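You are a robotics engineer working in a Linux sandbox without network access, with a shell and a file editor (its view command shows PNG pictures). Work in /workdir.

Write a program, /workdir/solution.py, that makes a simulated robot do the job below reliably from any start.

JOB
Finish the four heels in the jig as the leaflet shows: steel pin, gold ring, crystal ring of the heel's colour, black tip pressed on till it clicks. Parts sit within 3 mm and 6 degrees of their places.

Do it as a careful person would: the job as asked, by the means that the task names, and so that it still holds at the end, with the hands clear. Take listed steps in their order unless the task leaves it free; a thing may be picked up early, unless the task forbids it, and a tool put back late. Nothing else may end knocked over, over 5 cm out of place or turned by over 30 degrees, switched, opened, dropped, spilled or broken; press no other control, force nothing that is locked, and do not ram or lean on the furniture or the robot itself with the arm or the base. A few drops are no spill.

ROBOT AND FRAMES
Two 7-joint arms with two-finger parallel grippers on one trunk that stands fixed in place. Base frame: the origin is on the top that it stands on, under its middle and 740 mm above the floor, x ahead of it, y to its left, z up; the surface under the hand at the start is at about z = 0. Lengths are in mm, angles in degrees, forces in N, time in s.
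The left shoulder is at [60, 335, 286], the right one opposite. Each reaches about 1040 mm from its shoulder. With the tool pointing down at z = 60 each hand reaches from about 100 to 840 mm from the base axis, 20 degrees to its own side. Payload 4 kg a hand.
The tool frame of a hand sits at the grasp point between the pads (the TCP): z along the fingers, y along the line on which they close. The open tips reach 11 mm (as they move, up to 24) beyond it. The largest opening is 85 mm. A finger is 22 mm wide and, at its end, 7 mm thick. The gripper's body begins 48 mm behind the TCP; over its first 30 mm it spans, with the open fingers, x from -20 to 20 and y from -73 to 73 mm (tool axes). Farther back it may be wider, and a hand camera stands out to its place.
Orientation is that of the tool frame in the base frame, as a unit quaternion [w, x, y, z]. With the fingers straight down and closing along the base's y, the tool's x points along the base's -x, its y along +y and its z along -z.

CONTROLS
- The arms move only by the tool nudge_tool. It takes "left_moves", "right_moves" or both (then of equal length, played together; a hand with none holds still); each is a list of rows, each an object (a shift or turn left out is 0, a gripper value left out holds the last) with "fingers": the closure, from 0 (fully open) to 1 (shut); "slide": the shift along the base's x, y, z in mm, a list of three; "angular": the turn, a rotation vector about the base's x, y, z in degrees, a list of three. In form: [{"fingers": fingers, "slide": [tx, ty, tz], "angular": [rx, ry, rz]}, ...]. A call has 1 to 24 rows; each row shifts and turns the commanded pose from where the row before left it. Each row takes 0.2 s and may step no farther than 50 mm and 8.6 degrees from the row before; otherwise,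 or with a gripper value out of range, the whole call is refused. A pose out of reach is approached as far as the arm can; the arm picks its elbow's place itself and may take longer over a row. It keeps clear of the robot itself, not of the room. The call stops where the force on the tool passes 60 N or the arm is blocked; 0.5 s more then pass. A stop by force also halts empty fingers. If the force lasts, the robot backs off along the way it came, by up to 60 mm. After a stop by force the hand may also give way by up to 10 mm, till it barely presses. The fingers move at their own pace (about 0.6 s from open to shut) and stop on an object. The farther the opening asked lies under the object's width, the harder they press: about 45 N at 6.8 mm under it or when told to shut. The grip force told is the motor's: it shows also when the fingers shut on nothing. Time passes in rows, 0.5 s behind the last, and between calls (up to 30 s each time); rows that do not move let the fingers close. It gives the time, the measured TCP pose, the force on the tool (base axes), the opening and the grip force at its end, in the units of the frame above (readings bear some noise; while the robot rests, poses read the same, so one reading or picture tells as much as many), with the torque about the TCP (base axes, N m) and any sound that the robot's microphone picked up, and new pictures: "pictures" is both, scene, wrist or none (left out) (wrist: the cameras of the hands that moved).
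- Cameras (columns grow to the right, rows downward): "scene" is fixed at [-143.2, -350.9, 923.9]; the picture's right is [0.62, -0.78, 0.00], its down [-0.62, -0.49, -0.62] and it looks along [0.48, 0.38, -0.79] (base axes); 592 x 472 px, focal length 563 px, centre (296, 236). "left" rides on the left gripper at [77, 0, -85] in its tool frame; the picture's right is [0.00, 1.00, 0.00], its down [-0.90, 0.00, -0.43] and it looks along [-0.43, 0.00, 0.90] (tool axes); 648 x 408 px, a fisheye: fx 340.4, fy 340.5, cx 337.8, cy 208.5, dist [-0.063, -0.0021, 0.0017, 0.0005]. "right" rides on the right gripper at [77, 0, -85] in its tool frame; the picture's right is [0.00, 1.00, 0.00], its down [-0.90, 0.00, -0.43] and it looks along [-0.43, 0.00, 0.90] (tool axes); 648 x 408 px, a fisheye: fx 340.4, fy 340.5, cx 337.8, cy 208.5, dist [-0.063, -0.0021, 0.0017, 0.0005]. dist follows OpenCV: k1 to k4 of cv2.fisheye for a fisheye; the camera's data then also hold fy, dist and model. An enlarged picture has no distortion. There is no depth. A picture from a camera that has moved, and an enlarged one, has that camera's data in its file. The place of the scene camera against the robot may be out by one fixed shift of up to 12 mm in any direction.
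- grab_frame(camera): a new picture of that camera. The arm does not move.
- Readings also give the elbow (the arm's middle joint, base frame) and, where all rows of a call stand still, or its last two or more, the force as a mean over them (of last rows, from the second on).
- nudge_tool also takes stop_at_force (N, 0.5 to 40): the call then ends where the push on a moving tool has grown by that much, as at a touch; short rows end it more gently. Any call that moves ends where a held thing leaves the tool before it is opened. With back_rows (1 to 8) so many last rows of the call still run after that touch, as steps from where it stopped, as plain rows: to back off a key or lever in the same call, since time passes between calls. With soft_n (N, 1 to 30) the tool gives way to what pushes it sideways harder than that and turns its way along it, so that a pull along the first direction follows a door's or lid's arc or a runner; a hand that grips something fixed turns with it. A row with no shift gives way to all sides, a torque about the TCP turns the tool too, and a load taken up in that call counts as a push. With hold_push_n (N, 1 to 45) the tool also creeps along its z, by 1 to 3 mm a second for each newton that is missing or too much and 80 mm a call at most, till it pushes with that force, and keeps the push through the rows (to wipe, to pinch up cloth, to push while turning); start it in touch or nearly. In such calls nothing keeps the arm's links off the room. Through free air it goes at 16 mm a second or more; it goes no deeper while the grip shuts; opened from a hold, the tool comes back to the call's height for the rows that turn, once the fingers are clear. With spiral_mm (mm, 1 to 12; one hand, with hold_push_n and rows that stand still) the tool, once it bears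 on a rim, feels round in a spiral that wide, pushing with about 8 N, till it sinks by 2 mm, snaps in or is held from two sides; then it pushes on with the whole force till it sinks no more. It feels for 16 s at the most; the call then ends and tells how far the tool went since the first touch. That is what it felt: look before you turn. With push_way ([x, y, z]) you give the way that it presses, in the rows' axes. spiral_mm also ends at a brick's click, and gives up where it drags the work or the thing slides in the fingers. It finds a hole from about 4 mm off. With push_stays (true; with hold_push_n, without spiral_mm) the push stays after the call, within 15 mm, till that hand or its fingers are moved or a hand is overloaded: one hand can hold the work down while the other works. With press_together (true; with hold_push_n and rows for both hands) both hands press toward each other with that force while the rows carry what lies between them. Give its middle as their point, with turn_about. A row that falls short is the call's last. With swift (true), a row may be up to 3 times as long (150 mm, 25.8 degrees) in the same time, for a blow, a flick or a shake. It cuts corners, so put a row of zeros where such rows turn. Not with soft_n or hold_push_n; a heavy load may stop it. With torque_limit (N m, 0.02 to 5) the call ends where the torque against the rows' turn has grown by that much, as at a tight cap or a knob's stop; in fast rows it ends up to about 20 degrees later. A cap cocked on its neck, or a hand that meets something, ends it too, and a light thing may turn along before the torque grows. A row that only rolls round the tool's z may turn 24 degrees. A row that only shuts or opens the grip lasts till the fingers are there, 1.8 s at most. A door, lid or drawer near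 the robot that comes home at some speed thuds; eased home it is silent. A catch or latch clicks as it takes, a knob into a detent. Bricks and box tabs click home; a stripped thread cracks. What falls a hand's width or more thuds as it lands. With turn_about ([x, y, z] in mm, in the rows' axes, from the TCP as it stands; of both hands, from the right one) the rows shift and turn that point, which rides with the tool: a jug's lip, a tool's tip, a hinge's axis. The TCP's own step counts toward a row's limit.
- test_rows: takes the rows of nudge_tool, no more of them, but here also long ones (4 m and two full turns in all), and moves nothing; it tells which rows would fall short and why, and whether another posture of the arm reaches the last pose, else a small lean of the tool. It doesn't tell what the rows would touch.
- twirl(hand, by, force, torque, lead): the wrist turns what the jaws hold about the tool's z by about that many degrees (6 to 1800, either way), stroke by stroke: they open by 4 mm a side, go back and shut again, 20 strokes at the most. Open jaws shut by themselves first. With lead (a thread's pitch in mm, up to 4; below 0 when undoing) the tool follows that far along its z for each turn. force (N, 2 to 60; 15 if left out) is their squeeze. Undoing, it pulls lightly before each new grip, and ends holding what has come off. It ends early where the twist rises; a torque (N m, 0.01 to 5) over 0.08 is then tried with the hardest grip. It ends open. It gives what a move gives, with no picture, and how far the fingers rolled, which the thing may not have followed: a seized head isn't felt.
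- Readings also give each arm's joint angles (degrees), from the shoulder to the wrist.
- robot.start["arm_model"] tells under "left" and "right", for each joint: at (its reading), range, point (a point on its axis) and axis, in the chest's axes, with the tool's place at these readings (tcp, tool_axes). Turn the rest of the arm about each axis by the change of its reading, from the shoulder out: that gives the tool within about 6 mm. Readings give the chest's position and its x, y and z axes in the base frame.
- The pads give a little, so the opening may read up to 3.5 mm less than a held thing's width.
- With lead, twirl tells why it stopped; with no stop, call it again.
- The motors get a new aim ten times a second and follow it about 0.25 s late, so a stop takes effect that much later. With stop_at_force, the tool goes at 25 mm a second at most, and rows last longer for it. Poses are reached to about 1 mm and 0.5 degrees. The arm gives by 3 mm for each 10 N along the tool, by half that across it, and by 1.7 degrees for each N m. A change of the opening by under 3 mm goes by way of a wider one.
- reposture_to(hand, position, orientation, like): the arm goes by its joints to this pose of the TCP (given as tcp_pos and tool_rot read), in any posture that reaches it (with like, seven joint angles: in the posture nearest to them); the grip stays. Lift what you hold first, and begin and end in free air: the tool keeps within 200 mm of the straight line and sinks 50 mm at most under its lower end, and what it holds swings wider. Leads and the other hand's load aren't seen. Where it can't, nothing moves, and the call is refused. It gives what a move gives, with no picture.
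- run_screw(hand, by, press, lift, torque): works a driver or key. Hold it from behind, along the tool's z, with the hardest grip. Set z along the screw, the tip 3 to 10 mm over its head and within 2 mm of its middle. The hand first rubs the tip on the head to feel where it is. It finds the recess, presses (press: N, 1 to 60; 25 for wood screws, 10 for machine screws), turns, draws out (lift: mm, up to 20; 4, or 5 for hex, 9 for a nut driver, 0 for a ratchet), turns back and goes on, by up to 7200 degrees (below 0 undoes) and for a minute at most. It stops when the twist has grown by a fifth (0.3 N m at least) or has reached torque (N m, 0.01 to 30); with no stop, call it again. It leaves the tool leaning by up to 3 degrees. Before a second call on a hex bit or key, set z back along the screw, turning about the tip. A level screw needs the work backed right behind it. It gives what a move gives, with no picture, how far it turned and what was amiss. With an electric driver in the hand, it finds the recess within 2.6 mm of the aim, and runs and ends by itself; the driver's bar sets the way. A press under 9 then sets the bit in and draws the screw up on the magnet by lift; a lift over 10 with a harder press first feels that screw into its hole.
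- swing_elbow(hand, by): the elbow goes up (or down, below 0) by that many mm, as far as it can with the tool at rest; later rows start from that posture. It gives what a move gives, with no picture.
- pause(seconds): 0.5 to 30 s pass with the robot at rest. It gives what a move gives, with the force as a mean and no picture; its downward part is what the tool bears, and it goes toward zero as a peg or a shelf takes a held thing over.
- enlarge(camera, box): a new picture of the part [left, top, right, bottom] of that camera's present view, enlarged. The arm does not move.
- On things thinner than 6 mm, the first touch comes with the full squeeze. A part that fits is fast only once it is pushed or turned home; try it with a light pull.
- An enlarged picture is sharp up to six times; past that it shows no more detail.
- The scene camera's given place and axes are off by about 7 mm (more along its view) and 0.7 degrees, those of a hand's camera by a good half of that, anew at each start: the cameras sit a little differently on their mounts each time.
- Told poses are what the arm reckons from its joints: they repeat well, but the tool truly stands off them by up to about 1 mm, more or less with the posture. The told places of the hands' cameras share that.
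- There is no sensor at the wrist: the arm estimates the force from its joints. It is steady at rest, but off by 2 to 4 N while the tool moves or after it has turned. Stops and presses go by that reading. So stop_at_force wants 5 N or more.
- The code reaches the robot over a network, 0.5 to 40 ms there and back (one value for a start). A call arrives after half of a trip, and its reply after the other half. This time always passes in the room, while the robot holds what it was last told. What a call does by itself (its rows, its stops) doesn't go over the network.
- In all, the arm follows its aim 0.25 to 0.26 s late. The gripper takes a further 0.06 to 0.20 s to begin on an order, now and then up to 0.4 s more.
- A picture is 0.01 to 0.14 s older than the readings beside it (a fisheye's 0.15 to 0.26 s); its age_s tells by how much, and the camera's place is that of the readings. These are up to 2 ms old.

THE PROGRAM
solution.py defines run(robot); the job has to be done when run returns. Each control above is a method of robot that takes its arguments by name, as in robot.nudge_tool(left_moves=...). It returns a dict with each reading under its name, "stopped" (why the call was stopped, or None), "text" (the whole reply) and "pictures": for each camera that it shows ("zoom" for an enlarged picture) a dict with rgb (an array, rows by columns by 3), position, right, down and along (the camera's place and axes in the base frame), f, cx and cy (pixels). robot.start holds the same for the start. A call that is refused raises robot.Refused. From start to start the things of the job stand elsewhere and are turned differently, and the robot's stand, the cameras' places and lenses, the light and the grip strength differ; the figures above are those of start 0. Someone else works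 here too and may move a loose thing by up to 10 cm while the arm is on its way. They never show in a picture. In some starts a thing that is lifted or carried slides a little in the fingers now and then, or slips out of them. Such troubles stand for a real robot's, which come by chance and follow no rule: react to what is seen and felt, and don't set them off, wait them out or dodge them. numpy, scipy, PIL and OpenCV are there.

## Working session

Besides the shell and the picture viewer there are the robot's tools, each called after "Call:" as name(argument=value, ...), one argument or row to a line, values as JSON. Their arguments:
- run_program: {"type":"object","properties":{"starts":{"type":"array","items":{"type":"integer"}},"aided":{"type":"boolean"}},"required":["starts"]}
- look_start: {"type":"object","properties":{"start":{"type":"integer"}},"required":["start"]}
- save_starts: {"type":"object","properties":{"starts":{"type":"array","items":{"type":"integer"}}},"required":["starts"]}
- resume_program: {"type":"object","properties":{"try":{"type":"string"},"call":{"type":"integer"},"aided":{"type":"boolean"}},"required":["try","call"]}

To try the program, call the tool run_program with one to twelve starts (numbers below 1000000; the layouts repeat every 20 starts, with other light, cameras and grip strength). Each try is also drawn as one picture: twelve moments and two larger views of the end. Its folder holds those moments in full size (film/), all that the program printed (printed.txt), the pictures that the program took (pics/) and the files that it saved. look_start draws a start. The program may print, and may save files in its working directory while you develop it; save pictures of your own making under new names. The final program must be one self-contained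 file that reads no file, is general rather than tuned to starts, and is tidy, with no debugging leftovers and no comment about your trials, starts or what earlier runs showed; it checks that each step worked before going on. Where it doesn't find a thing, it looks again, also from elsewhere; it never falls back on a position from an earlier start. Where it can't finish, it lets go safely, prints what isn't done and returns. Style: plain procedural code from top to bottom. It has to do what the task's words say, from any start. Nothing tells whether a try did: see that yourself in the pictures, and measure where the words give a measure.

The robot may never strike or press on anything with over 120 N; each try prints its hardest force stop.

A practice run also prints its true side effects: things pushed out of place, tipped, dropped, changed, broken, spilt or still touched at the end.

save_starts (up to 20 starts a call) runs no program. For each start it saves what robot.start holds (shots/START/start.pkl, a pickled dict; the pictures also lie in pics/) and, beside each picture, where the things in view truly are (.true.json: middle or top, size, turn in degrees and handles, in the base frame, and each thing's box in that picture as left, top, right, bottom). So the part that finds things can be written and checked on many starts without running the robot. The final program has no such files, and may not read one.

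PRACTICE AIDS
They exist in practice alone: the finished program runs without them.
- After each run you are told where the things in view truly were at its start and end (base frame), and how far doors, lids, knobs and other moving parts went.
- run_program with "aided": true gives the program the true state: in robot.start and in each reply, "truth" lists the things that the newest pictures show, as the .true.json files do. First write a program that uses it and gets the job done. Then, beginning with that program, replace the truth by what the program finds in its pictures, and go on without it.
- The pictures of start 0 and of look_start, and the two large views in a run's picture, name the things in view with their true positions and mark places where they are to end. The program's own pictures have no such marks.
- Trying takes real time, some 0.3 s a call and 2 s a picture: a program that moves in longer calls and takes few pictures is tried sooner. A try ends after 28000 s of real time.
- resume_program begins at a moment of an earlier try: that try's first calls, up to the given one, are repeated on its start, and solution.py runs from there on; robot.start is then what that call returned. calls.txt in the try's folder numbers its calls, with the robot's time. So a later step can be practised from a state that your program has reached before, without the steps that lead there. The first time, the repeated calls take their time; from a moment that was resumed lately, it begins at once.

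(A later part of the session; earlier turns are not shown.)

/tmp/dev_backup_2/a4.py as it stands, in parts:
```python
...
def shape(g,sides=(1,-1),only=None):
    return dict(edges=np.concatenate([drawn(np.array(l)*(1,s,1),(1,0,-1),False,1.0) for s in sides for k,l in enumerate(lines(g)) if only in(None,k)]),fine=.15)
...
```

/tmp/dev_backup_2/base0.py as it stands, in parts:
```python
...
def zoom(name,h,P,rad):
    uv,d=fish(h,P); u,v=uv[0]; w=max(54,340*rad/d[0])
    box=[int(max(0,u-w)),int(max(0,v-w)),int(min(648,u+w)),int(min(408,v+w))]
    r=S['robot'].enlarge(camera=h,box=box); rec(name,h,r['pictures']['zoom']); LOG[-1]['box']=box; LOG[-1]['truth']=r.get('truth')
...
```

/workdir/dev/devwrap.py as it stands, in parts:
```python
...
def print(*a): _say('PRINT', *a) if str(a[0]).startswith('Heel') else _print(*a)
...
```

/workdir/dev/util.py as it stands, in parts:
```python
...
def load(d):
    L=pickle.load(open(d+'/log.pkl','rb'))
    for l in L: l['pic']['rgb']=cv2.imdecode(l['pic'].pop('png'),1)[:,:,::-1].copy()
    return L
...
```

Call:
run_program(
  starts=[93,94,95,96,97,98,99,100,101,102,103,104],
)

```text
start 93: the program ran to its end; ended at 1051 s after 701 calls; force stops 0; side effects: none; picture: runs/025_start93/film.png
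truly, at the start (base frame, mm): heel jig middle [383.0, 284.0, 19.0], turned 3.0 degrees; pink heel middle [531.0, 564.0, 42.0], turned -125.0 degrees; steel heel pin middle [480.0, 55.0, 39.0], turned -90.0 degrees; gold ring middle [283.0, 203.0, 13.0], turned -79.0 degrees; pink crystal ring middle [359.0, 169.0, 13.0], turned 63.0 degrees; pink heel middle [321.0, 522.0, 42.0], turned -16.0 degrees; steel heel pin middle [480.0, 15.0, 39.0], turned -90.0 degrees; gold ring middle [224.0, 60.0, 13.0], turned 115.0 degrees; pink crystal ring middle [403.0, -60.0, 13.0], turned 78.0 degrees; purple heel middle [480.0, 494.0, 42.0], turned -6.0 degrees; steel heel pin middle [480.0, -25.0, 39.0], turned -90.0 degrees; gold ring middle [555.0, -48.0, 13.0], turned 120.0 degrees; purple crystal ring middle [287.0, -174.0, 13.0], turned 98.0 degrees; purple heel middle [411.0, 509.0, 42.0], turned -105.0 degrees; steel heel pin middle [480.0, -65.0, 39.0], turned -90.0 degrees; gold ring middle [311.0, 133.0, 13.0], turned 62.0 degrees
truly, at the end (base frame, mm): heel jig middle [383.0, 284.0, 19.0], turned 2.0 degrees; pink heel middle [275.0, 283.0, 54.0], turned 2.0 degrees; gold ring middle [417.0, 292.0, 90.0], turned -99.0 degrees; pink crystal ring middle [347.0, 290.0, 98.0], turned 63.0 degrees; pink heel middle [348.0, 287.0, 54.0], turned 3.0 degrees; gold ring middle [491.0, 296.0, 90.0], turned 34.0 degrees; pink crystal ring middle [274.0, 286.0, 98.0], turned 80.0 degrees; purple heel middle [491.0, 293.0, 54.0], turned 2.0 degrees; gold ring middle [274.0, 285.0, 90.0], turned 120.0 degrees; purple crystal ring middle [418.0, 292.0, 98.0], turned 149.0 degrees; purple heel middle [418.0, 290.0, 54.0], turned 3.0 degrees; steel heel pin middle [491.0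, 295.0, 85.0], turned -93.0 degrees; gold ring middle [348.0, 290.0, 90.0], turned 42.0 degrees; purple crystal ring middle [491.0, 296.0, 98.0], turned 156.0 degrees; black heel tip middle [275.0, 285.0, 108.0], turned 116.0 degrees; black heel tip middle [347.0, 289.0, 108.0], turned -90.0 degrees
Heel 1, step 1: no pink heel shows where it was expected.

start 94: the program ran to its end; ended at 1117 s after 692 calls; force stops 0; side effects: none; picture: runs/025_start94/film.png
truly, at the start (base frame, mm): heel jig middle [335.0, 237.0, 19.0], turned 6.0 degrees; pink heel middle [430.0, 346.0, 42.0], turned 171.0 degrees; steel heel pin middle [480.0, -45.0, 39.0], turned -90.0 degrees; gold ring middle [232.0, 87.0, 13.0], turned -113.0 degrees; pink crystal ring middle [456.0, 36.0, 13.0], turned 110.0 degrees; pink heel middle [314.0, 473.0, 42.0], turned -34.0 degrees; steel heel pin middle [480.0, -85.0, 39.0], turned -90.0 degrees; gold ring middle [410.0, -247.0, 13.0], turned -102.0 degrees; pink crystal ring middle [556.0, -48.0, 13.0], turned 65.0 degrees; purple heel middle [442.0, 127.0, 42.0], turned 156.0 degrees; steel heel pin middle [480.0, -125.0, 39.0], turned -90.0 degrees; gold ring middle [230.0, 18.0, 13.0], turned 165.0 degrees; purple crystal ring middle [511.0, 56.0, 13.0], turned -32.0 degrees; purple heel middle [182.0, 369.0, 37.0], turned -84.0 degrees; steel heel pin middle [480.0, -165.0, 39.0], turned -90.0 degrees; gold ring middle [446.0, -225.0, 13.0], turned -169.0 degrees
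truly, at the end (base frame, mm): heel jig middle [335.0, 237.0, 19.0], turned 6.0 degrees; pink heel middle [299.0, 238.0, 54.0], turned 6.0 degrees; gold ring middle [440.0, 255.0, 90.0], turned -153.0 degrees; pink crystal ring middle [299.0, 240.0, 98.0], turned 111.0 degrees; pink heel middle [227.0, 231.0, 54.0], turned 6.0 degrees; gold ring middle [227.0, 233.0, 90.0], turned -103.0 degrees; pink crystal ring middle [227.0, 232.0, 98.0], turned 66.0 degrees; purple heel middle [441.0, 253.0, 54.0], turned 6.0 degrees; steel heel pin middle [370.0, 247.0, 85.0], turned -78.0 degrees; gold ring middle [370.0, 247.0, 90.0], turned 146.0 degrees; purple crystal ring middle [370.0, 246.0, 98.0], turned -30.0 degrees; purple heel middle [370.0, 245.0, 54.0], turned 6.0 degrees; steel heel pin middle [441.0, 255.0, 85.0], turned -101.0 degrees; gold ring middle [298.0, 240.0, 90.0], turned -167.0 degrees; purple crystal ring middle [440.0, 255.0, 98.0], turned 83.0 degrees; black heel tip middle [370.0, 247.0, 108.0], turned 17.0 degrees
Heel 1, step 1: no pink heel shows where it was expected.

start 95: the program ran to its end; ended at 1034 s after 671 calls; force stops 0; side effects: none; picture: runs/025_start95/film.png
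truly, at the start (base frame, mm): heel jig middle [301.0, 116.0, 19.0], turned -172.0 degrees; pink heel middle [517.0, 163.0, 42.0], turned 35.0 degrees; steel heel pin middle [480.0, -145.0, 39.0], turned -90.0 degrees; gold ring middle [477.0, -354.0, 13.0], turned 100.0 degrees; pink crystal ring middle [337.0, -13.0, 13.0], turned 142.0 degrees; pink heel middle [278.0, 460.0, 42.0], turned -40.0 degrees; steel heel pin middle [480.0, -185.0, 39.0], turned -90.0 degrees; gold ring middle [469.0, -45.0, 13.0], turned -64.0 degrees; pink crystal ring middle [578.0, -282.0, 13.0], turned 143.0 degrees; purple heel middle [499.0, 231.0, 42.0], turned -30.0 degrees; steel heel pin middle [480.0, -225.0, 39.0], turned -90.0 degrees; gold ring middle [417.0, -338.0, 13.0], turned -63.0 degrees; purple crystal ring middle [355.0, -163.0, 13.0], turned -78.0 degrees; purple heel middle [228.0, 392.0, 42.0], turned 64.0 degrees; steel heel pin middle [480.0, -265.0, 39.0], turned -90.0 degrees; gold ring middle [335.0, -67.0, 13.0], turned 163.0 degrees
truly, at the end (base frame, mm): heel jig middle [301.0, 116.0, 19.0], turned -172.0 degrees; pink heel middle [337.0, 116.0, 54.0], turned -172.0 degrees; steel heel pin middle [409.0, 126.0, 85.0], turned -89.0 degrees; gold ring middle [267.0, 106.0, 90.0], turned 111.0 degrees; pink crystal ring middle [409.0, 126.0, 98.0], turned 140.0 degrees; pink heel middle [409.0, 127.0, 54.0], turned -173.0 degrees; steel heel pin middle [337.0, 114.0, 85.0], turned -89.0 degrees; gold ring middle [409.0, 126.0, 90.0], turned -63.0 degrees; pink crystal ring middle [337.0, 114.0, 98.0], turned 143.0 degrees; purple heel middle [195.0, 97.0, 54.0], turned -173.0 degrees; steel heel pin middle [267.0, 106.0, 85.0], turned -80.0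 degrees; gold ring middle [337.0, 114.0, 90.0], turned -22.0 degrees; purple crystal ring middle [195.0, 96.0, 98.0], turned -76.0 degrees; purple heel middle [266.0, 108.0, 54.0], turned -174.0 degrees; steel heel pin middle [195.0, 95.0, 84.0], turned -55.0 degrees; gold ring middle [195.0, 96.0, 90.0], turned 157.0 degrees

start 96: the program ran to its end; ended at 979 s after 658 calls; force stops 0; side effects: none; picture: runs/025_start96/film.png
truly, at the start (base frame, mm): heel jig middle [445.0, 420.0, 19.0], turned -90.0 degrees; pink heel middle [181.0, 515.0, 36.0], turned -62.0 degrees; steel heel pin middle [480.0, 205.0, 39.0], turned -90.0 degrees; gold ring middle [245.0, -9.0, 13.0], turned 140.0 degrees; pink crystal ring middle [275.0, 450.0, 13.0], turned -123.0 degrees; pink heel middle [291.0, 592.0, 42.0], turned -62.0 degrees; steel heel pin middle [480.0, 165.0, 39.0], turned -90.0 degrees; gold ring middle [360.0, 3.0, 13.0], turned -136.0 degrees; pink crystal ring middle [525.0, 129.0, 13.0], turned -4.0 degrees; purple heel middle [466.0, 812.0, 42.0], turned -14.0 degrees; steel heel pin middle [480.0, 125.0, 39.0], turned -90.0 degrees; gold ring middle [171.0, 267.0, 4.0], turned 78.0 degrees; purple crystal ring middle [452.0, 12.0, 13.0], turned 162.0 degrees; purple heel middle [455.0, 626.0, 42.0], turned -164.0 degrees; steel heel pin middle [480.0, 85.0, 39.0], turned -90.0 degrees; gold ring middle [567.0, 52.0, 13.0], turned -155.0 degrees
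truly, at the end (base frame, mm): heel jig middle [445.0, 420.0, 19.0], turned -90.0 degrees; pink heel middle [449.0, 529.0, 54.0], turned -91.0 degrees; steel heel pin middle [451.0, 528.0, 85.0], turned -90.0 degrees; gold ring middle [450.0, 312.0, 90.0], turned 71.0 degrees; pink crystal ring middle [450.0, 456.0, 98.0], turned -124.0 degrees; pink heel middle [448.0, 456.0, 54.0], turned -90.0 degrees; steel heel pin middle [450.0, 456.0, 85.0], turned -67.0 degrees; gold ring middle [449.0, 456.0, 90.0], turned -99.0 degrees; pink crystal ring middle [451.0, 529.0, 98.0], turned -5.0 degrees; purple heel middle [448.0, 312.0, 54.0], turned -90.0 degrees; gold ring middle [452.0, 385.0, 90.0], turned 8.0 degrees; purple crystal ring middle [451.0, 312.0, 98.0], turned 162.0 degrees; purple heel middle [450.0, 385.0, 54.0], turned -90.0 degrees; gold ring middle [451.0, 528.0, 90.0], turned -136.0 degrees; purple crystal ring middle [452.0, 385.0, 98.0], turned -164.0 degrees; black heel tip middle [451.0, 529.0, 108.0], turned 35.0 degrees

start 97: the program ran to its end; ended at 1171 s after 724 calls; force stops 0; side effects: none; picture: runs/025_start97/film.png
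truly, at the start (base frame, mm): heel jig middle [399.0, 263.0, 19.0], turned 174.0 degrees; pink heel middle [233.0, 520.0, 42.0], turned 23.0 degrees; steel heel pin middle [480.0, -45.0, 39.0], turned -90.0 degrees; gold ring middle [310.0, -163.0, 13.0], turned 146.0 degrees; pink crystal ring middle [191.0, -110.0, 4.0], turned -21.0 degrees; pink heel middle [411.0, 532.0, 42.0], turned 20.0 degrees; steel heel pin middle [480.0, -85.0, 39.0], turned -90.0 degrees; gold ring middle [183.0, 193.0, 4.0], turned 112.0 degrees; pink crystal ring middle [276.0, 98.0, 13.0], turned 118.0 degrees; purple heel middle [303.0, 531.0, 42.0], turned 5.0 degrees; steel heel pin middle [480.0, -125.0, 39.0], turned -90.0 degrees; gold ring middle [357.0, 66.0, 13.0], turned -153.0 degrees; purple crystal ring middle [244.0, -159.0, 13.0], turned 23.0 degrees; purple heel middle [491.0, 558.0, 42.0], turned 168.0 degrees; steel heel pin middle [480.0, -165.0, 39.0], turned -90.0 degrees; gold ring middle [303.0, -266.0, 13.0], turned 81.0 degrees
truly, at the end (base frame, mm): heel jig middle [399.0, 263.0, 19.0], turned 174.0 degrees; pink heel middle [434.0, 255.0, 54.0], turned 174.0 degrees; steel heel pin middle [507.0, 245.0, 85.0], turned 125.0 degrees; gold ring middle [434.0, 252.0, 90.0], turned 145.0 degrees; pink crystal ring middle [434.0, 252.0, 98.0], turned -13.0 degrees; pink heel middle [507.0, 247.0, 54.0], turned 174.0 degrees; gold ring middle [364.0, 261.0, 90.0], turned 52.0 degrees; pink crystal ring middle [507.0, 245.0, 98.0], turned 3.0 degrees; purple heel middle [363.0, 263.0, 54.0], turned 173.0 degrees; steel heel pin middle [363.0, 261.0, 85.0], turned -87.0 degrees; gold ring middle [291.0, 269.0, 90.0], turned -154.0 degrees; purple crystal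 ring middle [364.0, 261.0, 98.0], turned -47.0 degrees; purple heel middle [291.0, 271.0, 54.0], turned 174.0 degrees; steel heel pin middle [291.0, 269.0, 85.0], turned -111.0 degrees; gold ring middle [507.0, 245.0, 90.0], turned 81.0 degrees; purple crystal ring middle [290.0, 269.0, 98.0], turned 27.0 degrees
Heel 1, step 2: the steel pin slipped out of the fingers.
Heel 1, step 4: the pink crystal ring slipped out of the fingers.

start 98: the program ran to its end; ended at 1141 s after 728 calls; force stops 0; side effects: none; picture: runs/025_start98/film.png
truly, at the start (base frame, mm): heel jig middle [187.0, 207.0, 18.0], turned -174.0 degrees; pink heel middle [469.0, 549.0, 42.0], turned -105.0 degrees; steel heel pin middle [480.0, -45.0, 39.0], turned -90.0 degrees; gold ring middle [556.0, 228.0, 13.0], turned 131.0 degrees; pink crystal ring middle [402.0, 161.0, 13.0], turned 162.0 degrees; pink heel middle [394.0, 471.0, 42.0], turned 129.0 degrees; steel heel pin middle [480.0, -85.0, 39.0], turned -90.0 degrees; gold ring middle [431.0, -176.0, 13.0], turned 67.0 degrees; pink crystal ring middle [295.0, 5.0, 13.0], turned -168.0 degrees; purple heel middle [518.0, 482.0, 42.0], turned -39.0 degrees; steel heel pin middle [480.0, -125.0, 39.0], turned -90.0 degrees; gold ring middle [352.0, -267.0, 13.0], turned 144.0 degrees; purple crystal ring middle [123.0, -93.0, 4.0], turned 56.0 degrees; purple heel middle [188.0, 337.0, 37.0], turned -101.0 degrees; steel heel pin middle [480.0, -165.0, 39.0], turned -90.0 degrees; gold ring middle [550.0, 58.0, 13.0], turned -130.0 degrees
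truly, at the end (base frame, mm): heel jig middle [187.0, 207.0, 18.0], turned -174.0 degrees; pink heel middle [221.0, 207.0, 54.0], turned -174.0 degrees; gold ring middle [292.0, 212.0, 95.0], turned 131.0 degrees; pink crystal ring middle [219.0, 205.0, 99.0], turned -177.0 degrees; pink heel middle [294.0, 214.0, 58.0], turned -174.0 degrees; gold ring middle [219.0, 205.0, 91.0], turned 67.0 degrees; pink crystal ring middle [292.0, 212.0, 103.0], turned -141.0 degrees; purple heel middle [78.0, 192.0, 47.0], turned -174.0 degrees; gold ring middle [76.0, 190.0, 83.0], turned 54.0 degrees; purple crystal ring middle [76.0, 190.0, 91.0], turned 39.0 degrees; purple heel middle [151.0, 199.0, 51.0], turned -174.0 degrees; steel heel pin middle [76.0, 190.0, 78.0], turned -19.0 degrees; gold ring middle [150.0, 197.0, 87.0], turned -89.0 degrees; purple crystal ring middle [149.0, 197.0, 95.0], turned -110.0 degrees; black heel tip middle [291.0, 212.0, 113.0], turned -41.0 degrees; black heel tip middle [148.0, 197.0, 105.0], turned -87.0 degrees
Heel 4, step 4: the fingers missed the purple crystal ring.

start 99: the program ran to its end; ended at 1126 s after 724 calls; force stops 0; side effects: none; picture: runs/025_start99/film.png
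truly, at the start (base frame, mm): heel jig middle [445.0, 370.0, 19.0], turned -90.0 degrees; pink heel middle [244.0, 518.0, 42.0], turned 169.0 degrees; steel heel pin middle [480.0, 155.0, 39.0], turned -90.0 degrees; gold ring middle [229.0, 214.0, 13.0], turned 179.0 degrees; pink crystal ring middle [366.0, 455.0, 13.0], turned 17.0 degrees; pink heel middle [380.0, 606.0, 42.0], turned 70.0 degrees; steel heel pin middle [480.0, 115.0, 39.0], turned -90.0 degrees; gold ring middle [405.0, 163.0, 13.0], turned 39.0 degrees; pink crystal ring middle [312.0, 343.0, 13.0], turned 129.0 degrees; purple heel middle [506.0, 706.0, 42.0], turned -55.0 degrees; steel heel pin middle [480.0, 75.0, 39.0], turned -90.0 degrees; gold ring middle [372.0, 373.0, 13.0], turned -37.0 degrees; purple crystal ring middle [424.0, 85.0, 13.0], turned 177.0 degrees; purple heel middle [190.0, 439.0, 39.0], turned 25.0 degrees; steel heel pin middle [480.0, 35.0, 39.0], turned -90.0 degrees; gold ring middle [537.0, 282.0, 13.0], turned 39.0 degrees
truly, at the end (base frame, mm): heel jig middle [445.0, 370.0, 19.0], turned -90.0 degrees; pink heel middle [448.0, 406.0, 54.0], turned -90.0 degrees; steel heel pin middle [451.0, 478.0, 85.0], turned -75.0 degrees; gold ring middle [450.0, 263.0, 90.0], turned 109.0 degrees; pink crystal ring middle [451.0, 406.0, 98.0], turned 10.0 degrees; pink heel middle [450.0, 479.0, 54.0], turned -90.0 degrees; gold ring middle [452.0, 335.0, 90.0], turned 50.0 degrees; pink crystal ring middle [452.0, 478.0, 98.0], turned 88.0 degrees; purple heel middle [450.0, 334.0, 54.0], turned -90.0 degrees; gold ring middle [450.0, 407.0, 90.0], turned -27.0 degrees; purple crystal ring middle [451.0, 262.0, 98.0], turned -154.0 degrees; purple heel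 middle [449.0, 262.0, 54.0], turned -90.0 degrees; gold ring middle [451.0, 478.0, 90.0], turned 70.0 degrees; purple crystal ring middle [452.0, 334.0, 98.0], turned 13.0 degrees; black heel tip middle [451.0, 262.0, 108.0], turned 39.0 degrees; black heel tip middle [452.0, 479.0, 108.0], turned -140.0 degrees
Heel 1, step 1: no pink heel shows where it was expected.

start 100: the program ran to its end; ended at 999 s after 663 calls; force stops 0; side effects: none; picture: runs/025_start100/film.png
truly, at the start (base frame, mm): heel jig middle [445.0, 70.0, 19.0], turned -90.0 degrees; pink heel middle [410.0, 386.0, 42.0], turned -148.0 degrees; steel heel pin middle [480.0, -145.0, 39.0], turned -90.0 degrees; gold ring middle [271.0, 147.0, 13.0], turned -165.0 degrees; pink crystal ring middle [191.0, 149.0, 4.0], turned -154.0 degrees; pink heel middle [316.0, 456.0, 42.0], turned -8.0 degrees; steel heel pin middle [480.0, -185.0, 39.0], turned -90.0 degrees; gold ring middle [251.0, -312.0, 13.0], turned 54.0 degrees; pink crystal ring middle [303.0, 53.0, 13.0], turned 151.0 degrees; purple heel middle [545.0, 297.0, 42.0], turned 180.0 degrees; steel heel pin middle [480.0, -225.0, 39.0], turned -90.0 degrees; gold ring middle [356.0, 85.0, 13.0], turned -70.0 degrees; purple crystal ring middle [306.0, -3.0, 13.0], turned 75.0 degrees; purple heel middle [272.0, 236.0, 42.0], turned -114.0 degrees; steel heel pin middle [480.0, -265.0, 39.0], turned -90.0 degrees; gold ring middle [208.0, -148.0, 13.0], turned 89.0 degrees
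truly, at the end (base frame, mm): heel jig middle [445.0, 70.0, 19.0], turned -90.0 degrees; pink heel middle [449.0, 179.0, 54.0], turned -90.0 degrees; steel heel pin middle [451.0, 179.0, 85.0], turned -92.0 degrees; gold ring middle [452.0, 180.0, 90.0], turned -172.0 degrees; pink crystal ring middle [452.0, 107.0, 98.0], turned 173.0 degrees; pink heel middle [450.0, 107.0, 54.0], turned -90.0 degrees; steel heel pin middle [452.0, 107.0, 85.0], turned -92.0 degrees; gold ring middle [451.0, -36.0, 90.0], turned 54.0 degrees; pink crystal ring middle [452.0, 179.0, 98.0], turned 151.0 degrees; purple heel middle [450.0, -37.0, 54.0], turned -90.0 degrees; steel heel pin middle [451.0, 34.0, 85.0], turned -90.0 degrees; gold ring middle [452.0, 34.0, 90.0], turned -71.0 degrees; purple crystal ring middle [451.0, -37.0, 98.0], turned 75.0 degrees; purple heel middle [450.0, 34.0, 54.0], turned -90.0 degrees; steel heel pin middle [452.0, -37.0, 85.0], turned -89.0 degrees; gold ring middle [452.0, 107.0, 90.0], turned 109.0 degrees

start 101: the program ran to its end; ended at 1432 s after 888 calls; force stops 0; side effects: none; picture: runs/025_start101/film.png
truly, at the start (base frame, mm): heel jig middle [545.0, 386.0, 19.0], turned -166.0 degrees; pink heel middle [184.0, 424.0, 33.0], turned 6.0 degrees; steel heel pin middle [480.0, 255.0, 39.0], turned -90.0 degrees; gold ring middle [422.0, 220.0, 13.0], turned -127.0 degrees; pink crystal ring middle [483.0, 52.0, 13.0], turned -113.0 degrees; pink heel middle [342.0, 627.0, 42.0], turned -157.0 degrees; steel heel pin middle [480.0, 215.0, 39.0], turned -90.0 degrees; gold ring middle [328.0, 536.0, 13.0], turned -22.0 degrees; pink crystal ring middle [291.0, 345.0, 13.0], turned 138.0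 degrees; purple heel middle [533.0, 743.0, 42.0], turned 90.0 degrees; steel heel pin middle [480.0, 175.0, 39.0], turned -90.0 degrees; gold ring middle [196.0, 347.0, 9.0], turned 88.0 degrees; purple crystal ring middle [225.0, 291.0, 13.0], turned -173.0 degrees; purple heel middle [268.0, 525.0, 42.0], turned -70.0 degrees; steel heel pin middle [480.0, 135.0, 39.0], turned -90.0 degrees; gold ring middle [320.0, 60.0, 13.0], turned 144.0 degrees
truly, at the end (base frame, mm): heel jig middle [545.0, 386.0, 19.0], turned -166.0 degrees; pink heel middle [651.0, 409.0, 53.0], turned -166.0 degrees; gold ring middle [512.0, 371.0, 90.0], turned -117.0 degrees; pink crystal ring middle [582.0, 390.0, 98.0], turned -113.0 degrees; pink heel middle [581.0, 391.0, 53.0], turned -165.0 degrees; steel heel pin middle [582.0, 389.0, 84.0], turned -89.0 degrees; pink crystal ring middle [652.0, 406.0, 98.0], turned 86.0 degrees; purple heel middle [442.0, 355.0, 54.0], turned -166.0 degrees; gold ring middle [443.0, 354.0, 90.0], turned -24.0 degrees; purple crystal ring middle [442.0, 354.0, 98.0], turned 137.0 degrees; purple heel middle [511.0, 373.0, 54.0], turned -166.0 degrees; gold ring middle [582.0, 390.0, 90.0], turned 164.0 degrees; purple crystal ring middle [512.0, 371.0, 98.0], turned 52.0 degrees; black heel tip middle [582.0, 389.0, 108.0], turned 165.0 degrees; black heel tip middle [652.0, 407.0, 108.0], turned 113.0 degrees; black heel tip middle [512.0, 371.0, 108.0], turned -156.0 degrees
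Heel 1, step 1: the pink heel slipped out of the fingers.
Heel 2, step 1: the pink heel slipped out of the fingers.
Heel 3, step 3: no gold ring is in sight and in reach.

start 102: the program ran to its end; ended at 1125 s after 730 calls; force stops 0; side effects: none; picture: runs/025_start102/film.png
truly, at the start (base frame, mm): heel jig middle [445.0, 270.0, 19.0], turned -90.0 degrees; pink heel middle [237.0, 520.0, 42.0], turned 141.0 degrees; steel heel pin middle [480.0, 55.0, 39.0], turned -90.0 degrees; gold ring middle [549.0, -92.0, 13.0], turned -37.0 degrees; pink crystal ring middle [71.0, 90.0, 4.0], turned 24.0 degrees; pink heel middle [268.0, 384.0, 42.0], turned -151.0 degrees; steel heel pin middle [480.0, 15.0, 39.0], turned -90.0 degrees; gold ring middle [536.0, -4.0, 13.0], turned -56.0 degrees; pink crystal ring middle [115.0, -16.0, 4.0], turned 7.0 degrees; purple heel middle [312.0, 555.0, 42.0], turned 69.0 degrees; steel heel pin middle [480.0, -25.0, 39.0], turned -90.0 degrees; gold ring middle [291.0, 229.0, 13.0], turned 129.0 degrees; purple crystal ring middle [341.0, 203.0, 13.0], turned 89.0 degrees; purple heel middle [551.0, 334.0, 42.0], turned -1.0 degrees; steel heel pin middle [480.0, -65.0, 39.0], turned -90.0 degrees; gold ring middle [423.0, -127.0, 13.0], turned 125.0 degrees
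truly, at the end (base frame, mm): heel jig middle [445.0, 270.0, 19.0], turned -90.0 degrees; pink heel middle [449.0, 306.0, 54.0], turned -92.0 degrees; pink heel middle [449.0, 378.0, 54.0], turned -90.0 degrees; purple heel middle [449.0, 163.0, 54.0], turned -91.0 degrees; gold ring middle [450.0, 163.0, 90.0], turned 128.0 degrees; purple crystal ring middle [451.0, 162.0, 98.0], turned 89.0 degrees; purple heel middle [450.0, 234.0, 54.0], turned -90.0 degrees; black heel tip middle [451.0, 162.0, 108.0], turned -78.0 degrees; black heel tip middle [451.0, 378.0, 108.0], turned 64.0 degrees; black heel tip middle [451.0, 306.0, 108.0], turned 163.0 degrees; black heel tip middle [452.0, 234.0, 108.0], turned 121.0 degrees; folded teal t-shirt middle [384.0, -382.0, 29.0], turned -89.0 degrees; folded teal t-shirt middle [391.0, -379.0, 9.0], turned -91.0 degrees
Heel 2, step 4: the fingers missed the pink crystal ring.

start 103: the program ran to its end; ended at 996 s after 661 calls; force stops 0; side effects: none; picture: runs/025_start103/film.png
truly, at the start (base frame, mm): heel jig middle [481.0, 506.0, 19.0], turned 103.0 degrees; pink heel middle [209.0, 675.0, 42.0], turned -105.0 degrees; steel heel pin middle [480.0, 255.0, 39.0], turned -90.0 degrees; gold ring middle [284.0, 185.0, 13.0], turned 129.0 degrees; pink crystal ring middle [535.0, 224.0, 13.0], turned -85.0 degrees; pink heel middle [405.0, 807.0, 42.0], turned 35.0 degrees; steel heel pin middle [480.0, 215.0, 39.0], turned -90.0 degrees; gold ring middle [569.0, 306.0, 13.0], turned -71.0 degrees; pink crystal ring middle [367.0, 461.0, 13.0], turned 52.0 degrees; purple heel middle [262.0, 540.0, 42.0], turned -156.0 degrees; steel heel pin middle [480.0, 175.0, 39.0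], turned -90.0 degrees; gold ring middle [247.0, 429.0, 13.0], turned 56.0 degrees; purple crystal ring middle [397.0, 234.0, 13.0], turned -84.0 degrees; purple heel middle [503.0, 842.0, 42.0], turned -114.0 degrees; steel heel pin middle [480.0, 135.0, 39.0], turned -90.0 degrees; gold ring middle [371.0, 148.0, 13.0], turned 47.0 degrees
truly, at the end (base frame, mm): heel jig middle [481.0, 506.0, 19.0], turned 103.0 degrees; steel heel pin middle [501.0, 400.0, 85.0], turned -94.0 degrees; gold ring middle [450.0, 610.0, 90.0], turned 130.0 degrees; pink crystal ring middle [501.0, 400.0, 98.0], turned -74.0 degrees; steel heel pin middle [484.0, 469.0, 85.0], turned -89.0 degrees; gold ring middle [484.0, 469.0, 90.0], turned -60.0 degrees; purple heel middle [453.0, 611.0, 54.0], turned 103.0 degrees; steel heel pin middle [467.0, 539.0, 85.0], turned -66.0 degrees; gold ring middle [501.0, 400.0, 90.0], turned 56.0 degrees; purple crystal ring middle [467.0, 539.0, 98.0], turned -75.0 degrees; gold ring middle [467.0, 539.0, 90.0], turned 77.0 degrees; purple crystal ring middle [450.0, 610.0, 98.0], turned -80.0 degrees; black heel tip middle [484.0, 470.0, 108.0], turned -120.0 degrees; black heel tip middle [451.0, 610.0, 108.0], turned 60.0 degrees; grey work board middle [395.0, 470.0, 5.0], turned -90.0 degrees; folded teal t-shirt middle [384.0, -182.0, 29.0], turned -89.0 degrees
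Heel 3, step 1: the part no longer shows at its place.

start 104: the program ran to its end; ended at 1099 s after 715 calls; force stops 0; side effects: none; picture: runs/025_start104/film.png
truly, at the start (base frame, mm): heel jig middle [395.0, 320.0, 19.0], turned -90.0 degrees; pink heel middle [136.0, 409.0, 38.0], turned 56.0 degrees; steel heel pin middle [430.0, 105.0, 39.0], turned -90.0 degrees; gold ring middle [511.0, -24.0, 13.0], turned -177.0 degrees; pink crystal ring middle [269.0, 295.0, 13.0], turned -167.0 degrees; pink heel middle [491.0, 366.0, 42.0], turned 138.0 degrees; steel heel pin middle [430.0, 65.0, 39.0], turned -90.0 degrees; gold ring middle [171.0, 333.0, 13.0], turned -61.0 degrees; pink crystal ring middle [247.0, -74.0, 13.0], turned -59.0 degrees; purple heel middle [384.0, 625.0, 42.0], turned 72.0 degrees; steel heel pin middle [430.0, 25.0, 39.0], turned -90.0 degrees; gold ring middle [292.0, 47.0, 13.0], turned -100.0 degrees; purple crystal ring middle [164.0, 124.0, 13.0], turned -110.0 degrees; purple heel middle [233.0, 646.0, 42.0], turned -122.0 degrees; steel heel pin middle [430.0, -15.0, 39.0], turned -90.0 degrees; gold ring middle [296.0, -30.0, 13.0], turned 18.0 degrees
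truly, at the end (base frame, mm): heel jig middle [395.0, 320.0, 19.0], turned -90.0 degrees; pink heel middle [399.0, 357.0, 54.0], turned -90.0 degrees; gold ring middle [402.0, 283.0, 90.0], turned 179.0 degrees; pink heel middle [399.0, 429.0, 54.0], turned -90.0 degrees; purple heel middle [400.0, 284.0, 54.0], turned -90.0 degrees; purple crystal ring middle [402.0, 283.0, 98.0], turned -164.0 degrees; purple heel middle [398.0, 213.0, 54.0], turned -89.0 degrees; purple crystal ring middle [400.0, 213.0, 98.0], turned -131.0 degrees; black heel tip middle [400.0, 213.0, 108.0], turned -158.0 degrees; black heel tip middle [402.0, 284.0, 108.0], turned 1.0 degrees; black heel tip middle [401.0, 429.0, 108.0], turned 46.0 degrees; black heel tip middle [401.0, 357.0, 108.0], turned -156.0 degrees; folded teal t-shirt middle [334.0, -332.0, 29.0], turned -89.0 degrees; folded teal t-shirt middle [341.0, -329.0, 9.0], turned -91.0 degrees
Heel 3, step 5: the black tip slipped out of the fingers.
```

```bash
cd /workdir/runs; ls 025_start101/film; ls 025_start101/pics | tail -4; tail -12 025_start101/calls.txt | cut -c1-220; for d in 025_*; do echo -n "$d snap:$(grep -ciE 'snap|click' $d/calls.txt) thud:$(grep -ci thud $d/calls.txt) same:$(cmp -s $d/solution.py ../solution.py && echo y); "; done
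```

```text
00_0s.png
01_43s.png
02_94s.png
03_154s.png
04_231s.png
05_340s.png
06_493s.png
07_679s.png
08_885s.png
09_1093s.png
10_1276s.png
11_1432s.png
942_zoom.json
942_zoom.png
944_zoom.json
944_zoom.png
876 1416.5 s nudge_tool
877 1417.4 s nudge_tool
878 1418.3 s nudge_tool
879 1420.4 s nudge_tool
880 1421.5 s nudge_tool
881 1423.0 s nudge_tool
882 1425.2 s nudge_tool
883 1425.3 s enlarge
884 1427.4 s nudge_tool
885 1427.4 s enlarge
886 1428.5 s nudge_tool
887 1432.2 s nudge_tool
025_start100 snap:0 thud:0 same:y; 025_start101 snap:0 thud:0 same:y; 025_start102 snap:0 thud:0 same:y; 025_start103 snap:0 thud:0 same:y; 025_start104 snap:0 thud:0 same:y; 025_start93 snap:0 thud:0 same:y; 025_start94 snap:0 thud:0 same:y; 025_start95 snap:0 thud:0 same:y; 025_start96 snap:0 thud:0 same:y; 025_start97 snap:0 thud:0 same:y; 025_start98 snap:0 thud:0 same:y; 025_start99 snap:0 thud:0 same:y; 
```

View /workdir/runs/025_start101/film.png

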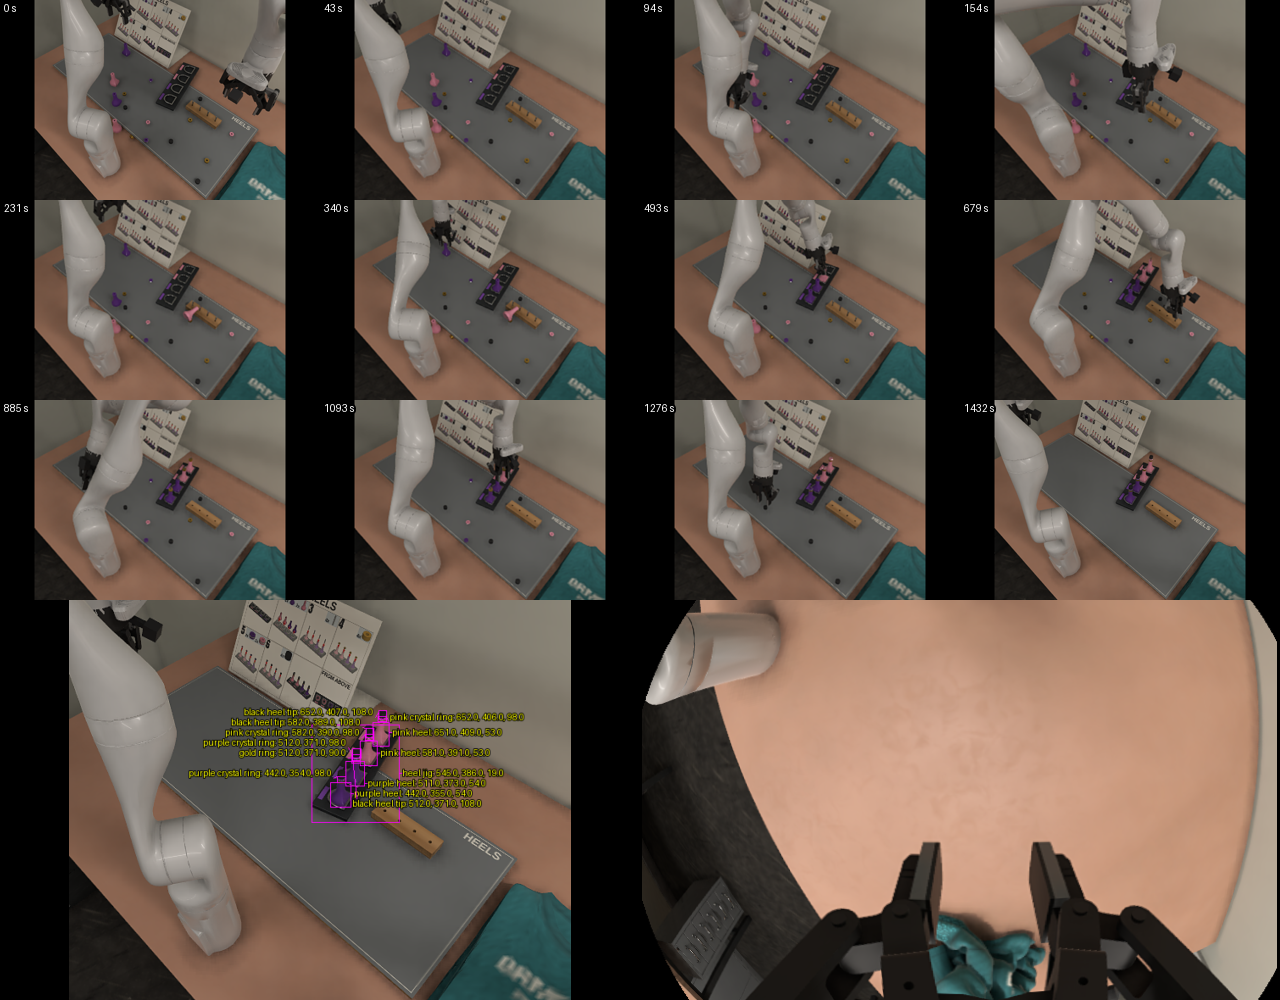

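```bash
cd /workdir/dev; cat > k1.py <<'E'
import json,glob,numpy as np,cv2
J={93:(383,284,2),94:(335,237,6),95:(301,116,-172),96:(445,420,-90),97:(399,263,174),98:(187,207,-174),99:(445,370,-90),100:(445,70,-90),101:(545,386,-166),102:(445,270,-90),103:(481,506,103),104:(395,320,-90)}
rows=[]
for s,(x,y,t) in J.items():
    c,n=np.cos(np.radians(t)),np.sin(np.radians(t)); row=[]
    fs=sorted(glob.glob(f'../runs/025_start{s}/pics/*_zoom.json'),key=lambda f:int(f.split('/')[-1].split('_')[0]))
    cams=[(f,json.load(open(f))) for f in fs]
    for px in (-108,-36,36,108):
        p=np.array([x+c*px-n*6,y+n*px+c*6,98.]); hit=[]
        for f,d in cams:
            R=np.array([d['right'],d['down'],d['along']]); l=R@(p-np.array(d['position']))
            if l[2]>0 and np.hypot(*l[:2])<18: hit.append((f,l,d))
        f,l,d=hit[-2]
        im=cv2.imread(f[:-4]+'png'); u,v=d['cx']+d['f']*l[0]/l[2],d['cy']+d['f']*l[1]/l[2]; k=d['f']/l[2]*56/160
        M=np.array([[k,0,u-80*k],[0,k,v-80*k]]); o=cv2.warpAffine(cv2.GaussianBlur(im,(0,0),1),M,(160,160),flags=cv2.WARP_INVERSE_MAP|cv2.INTER_LINEAR)
        o=(255*(o/255.)**0.7).astype(np.uint8)
        cv2.putText(o,str(s),(2,12),0,.42,(0,255,255),1); row.append(o)
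    rows.append(np.hstack(row))
cv2.imwrite('../pics/final_stacks.png',np.vstack([np.hstack([a,np.zeros((160,10,3),np.uint8),b]) for a,b in zip(rows[::2],rows[1::2])]))
E
python3 k1.py
```

```text
Traceback (most recent call last):
  File "/workdir/dev/k1.py", line 13, in <module>
    f,l,d=hit[-2]
          ~~~^^^^
IndexError: list index out of range
```

View /workdir/pics/final_stacks.png

```text
The path /workdir/pics/final_stacks.png does not exist. Please provide a valid path.
```

```bash
cd /workdir/runs; ls 025_start93/pics | grep -c zoom.json; ls 025_start93/pics | sed -n '1,6p'; cat 025_start93/pics/$(ls 025_start93/pics | grep zoom.json | tail -2 | head -1); python3 -c "
import cv2,glob; print(cv2.imread(sorted(glob.glob('025_start93/pics/*zoom.png'))[-2]).shape)"
```

```text
154
000_left.json
000_left.png
000_right.json
000_right.png
000_scene.json
000_scene.png
{"position": [509.8, 215.0, 224.6], "right": [-0.7044, -0.7095, 0.0203], "down": [-0.5716, 0.5839, 0.5766], "along": [-0.4209, 0.3945, -0.8168], "f": 1191.8, "cx": 795.9, "cy": 494.7, "age_s": 0.226}(648, 648, 3)
```

```bash
cd /workdir/dev; python3 - <<'E'
s=open('k1.py').read()
s=s.replace("if l[2]>0 and np.hypot(*l[:2])<18:","if l[2]>0 and np.hypot(*(l[:2]-(324-np.array([d['cx'],d['cy']]))*l[2]/d['f']))<20:")
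open('k1.py','w').write(s)
E
python3 k1.py && echo ok
```

```text
ok
```

View /workdir/pics/final_stacks.png

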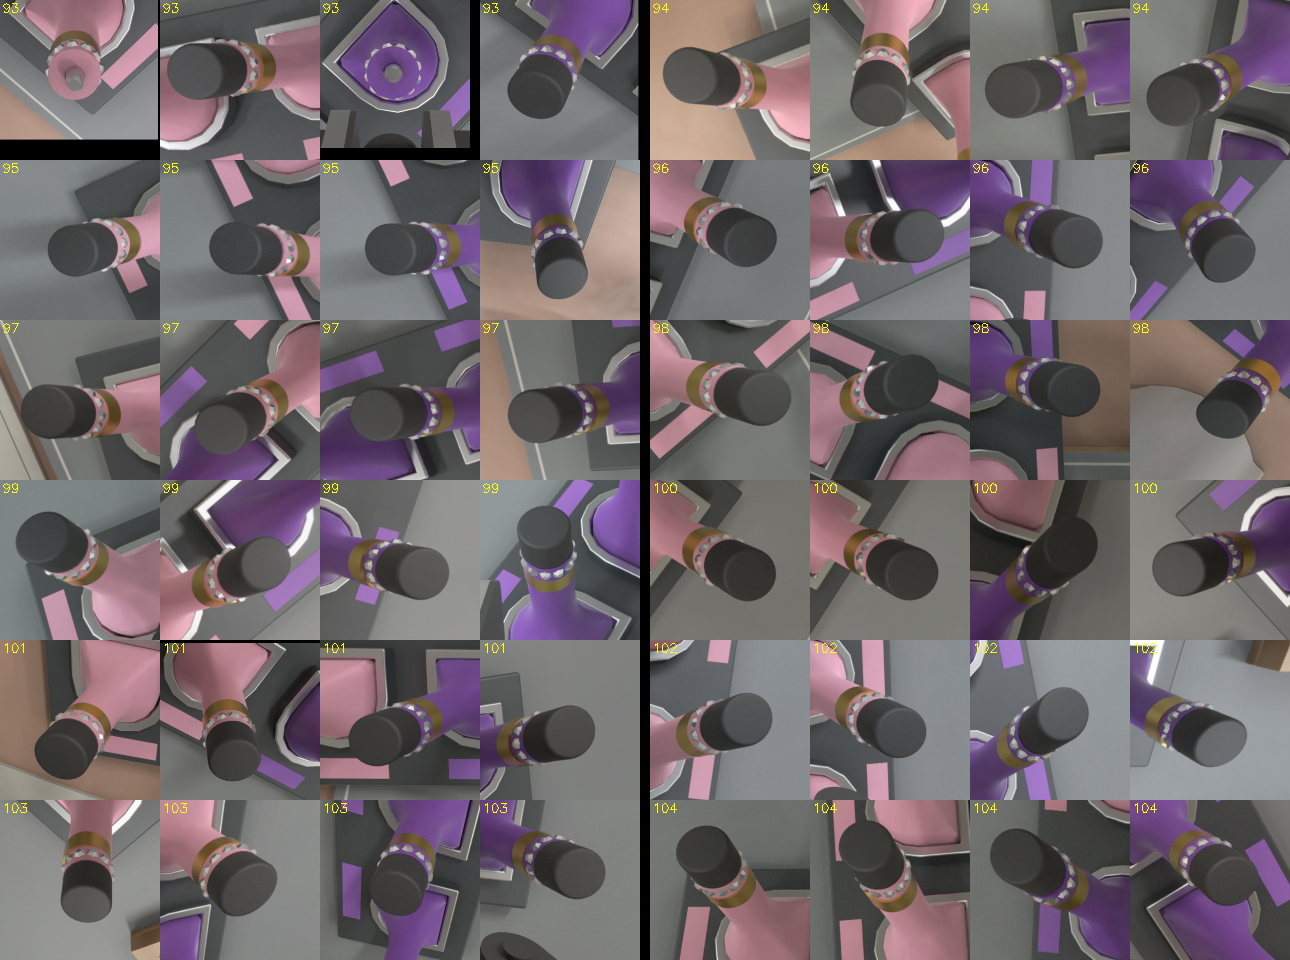

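```bash
cd /workdir/dev; cat > k2.py <<'E'
import json,glob,numpy as np,cv2
x,y,t=383,284,2
c,n=np.cos(np.radians(t)),np.sin(np.radians(t)); rows=[]
fs=sorted(glob.glob('../runs/025_start93/pics/*_zoom.json'),key=lambda f:int(f.split('/')[-1].split('_')[0]))
for px in (-108,36):
    p=np.array([x+c*px-n*6,y+n*px+c*6,98.]); hit=[]
    for f in fs:
        d=json.load(open(f)); l=np.array([d['right'],d['down'],d['along']])@(p-np.array(d['position']))
        uv=np.array([d['cx'],d['cy']])+d['f']*l[:2]/l[2]
        if l[2]>0 and (uv>40).all() and (uv<608).all(): hit.append(f)
    row=[]
    for f in hit[-4:]:
        o=cv2.resize(cv2.imread(f[:-4]+'png'),(200,200),interpolation=cv2.INTER_AREA); o=(255*(o/255.)**0.7).astype(np.uint8)
        cv2.putText(o,f.split('/')[-1][:3],(2,12),0,.45,(0,255,255),1); row.append(o)
    rows.append(np.hstack(row))
e=cv2.imread(sorted(glob.glob('../runs/025_start93/film/*.png'))[-1]); e=cv2.resize(e,(int(400*e.shape[1]/e.shape[0]),400))
cv2.imwrite('../pics/final_93.png',np.hstack([np.vstack(rows),e]))
E
python3 k2.py
```

```text
(no output)
```

View /workdir/pics/final_93.png

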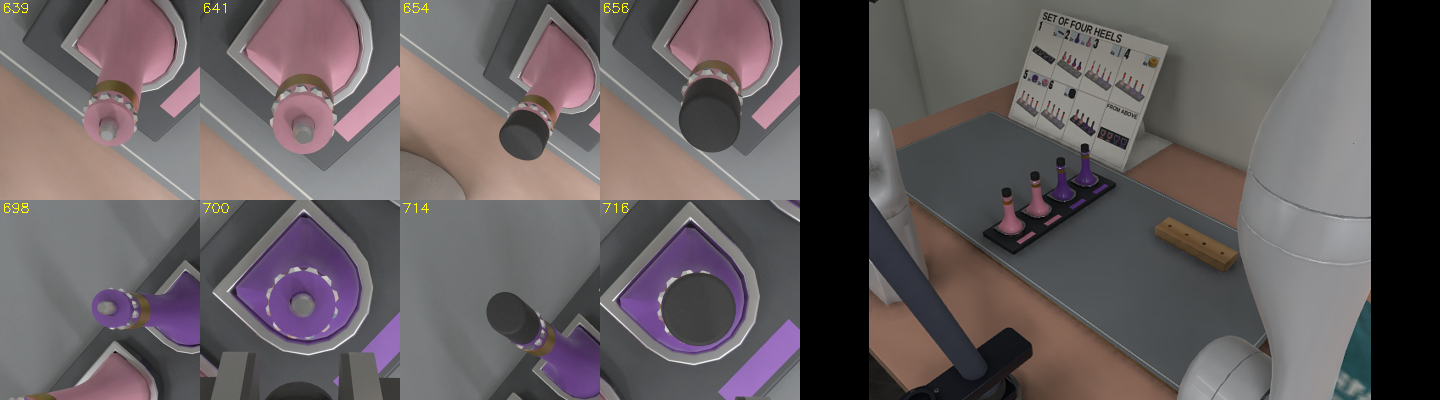

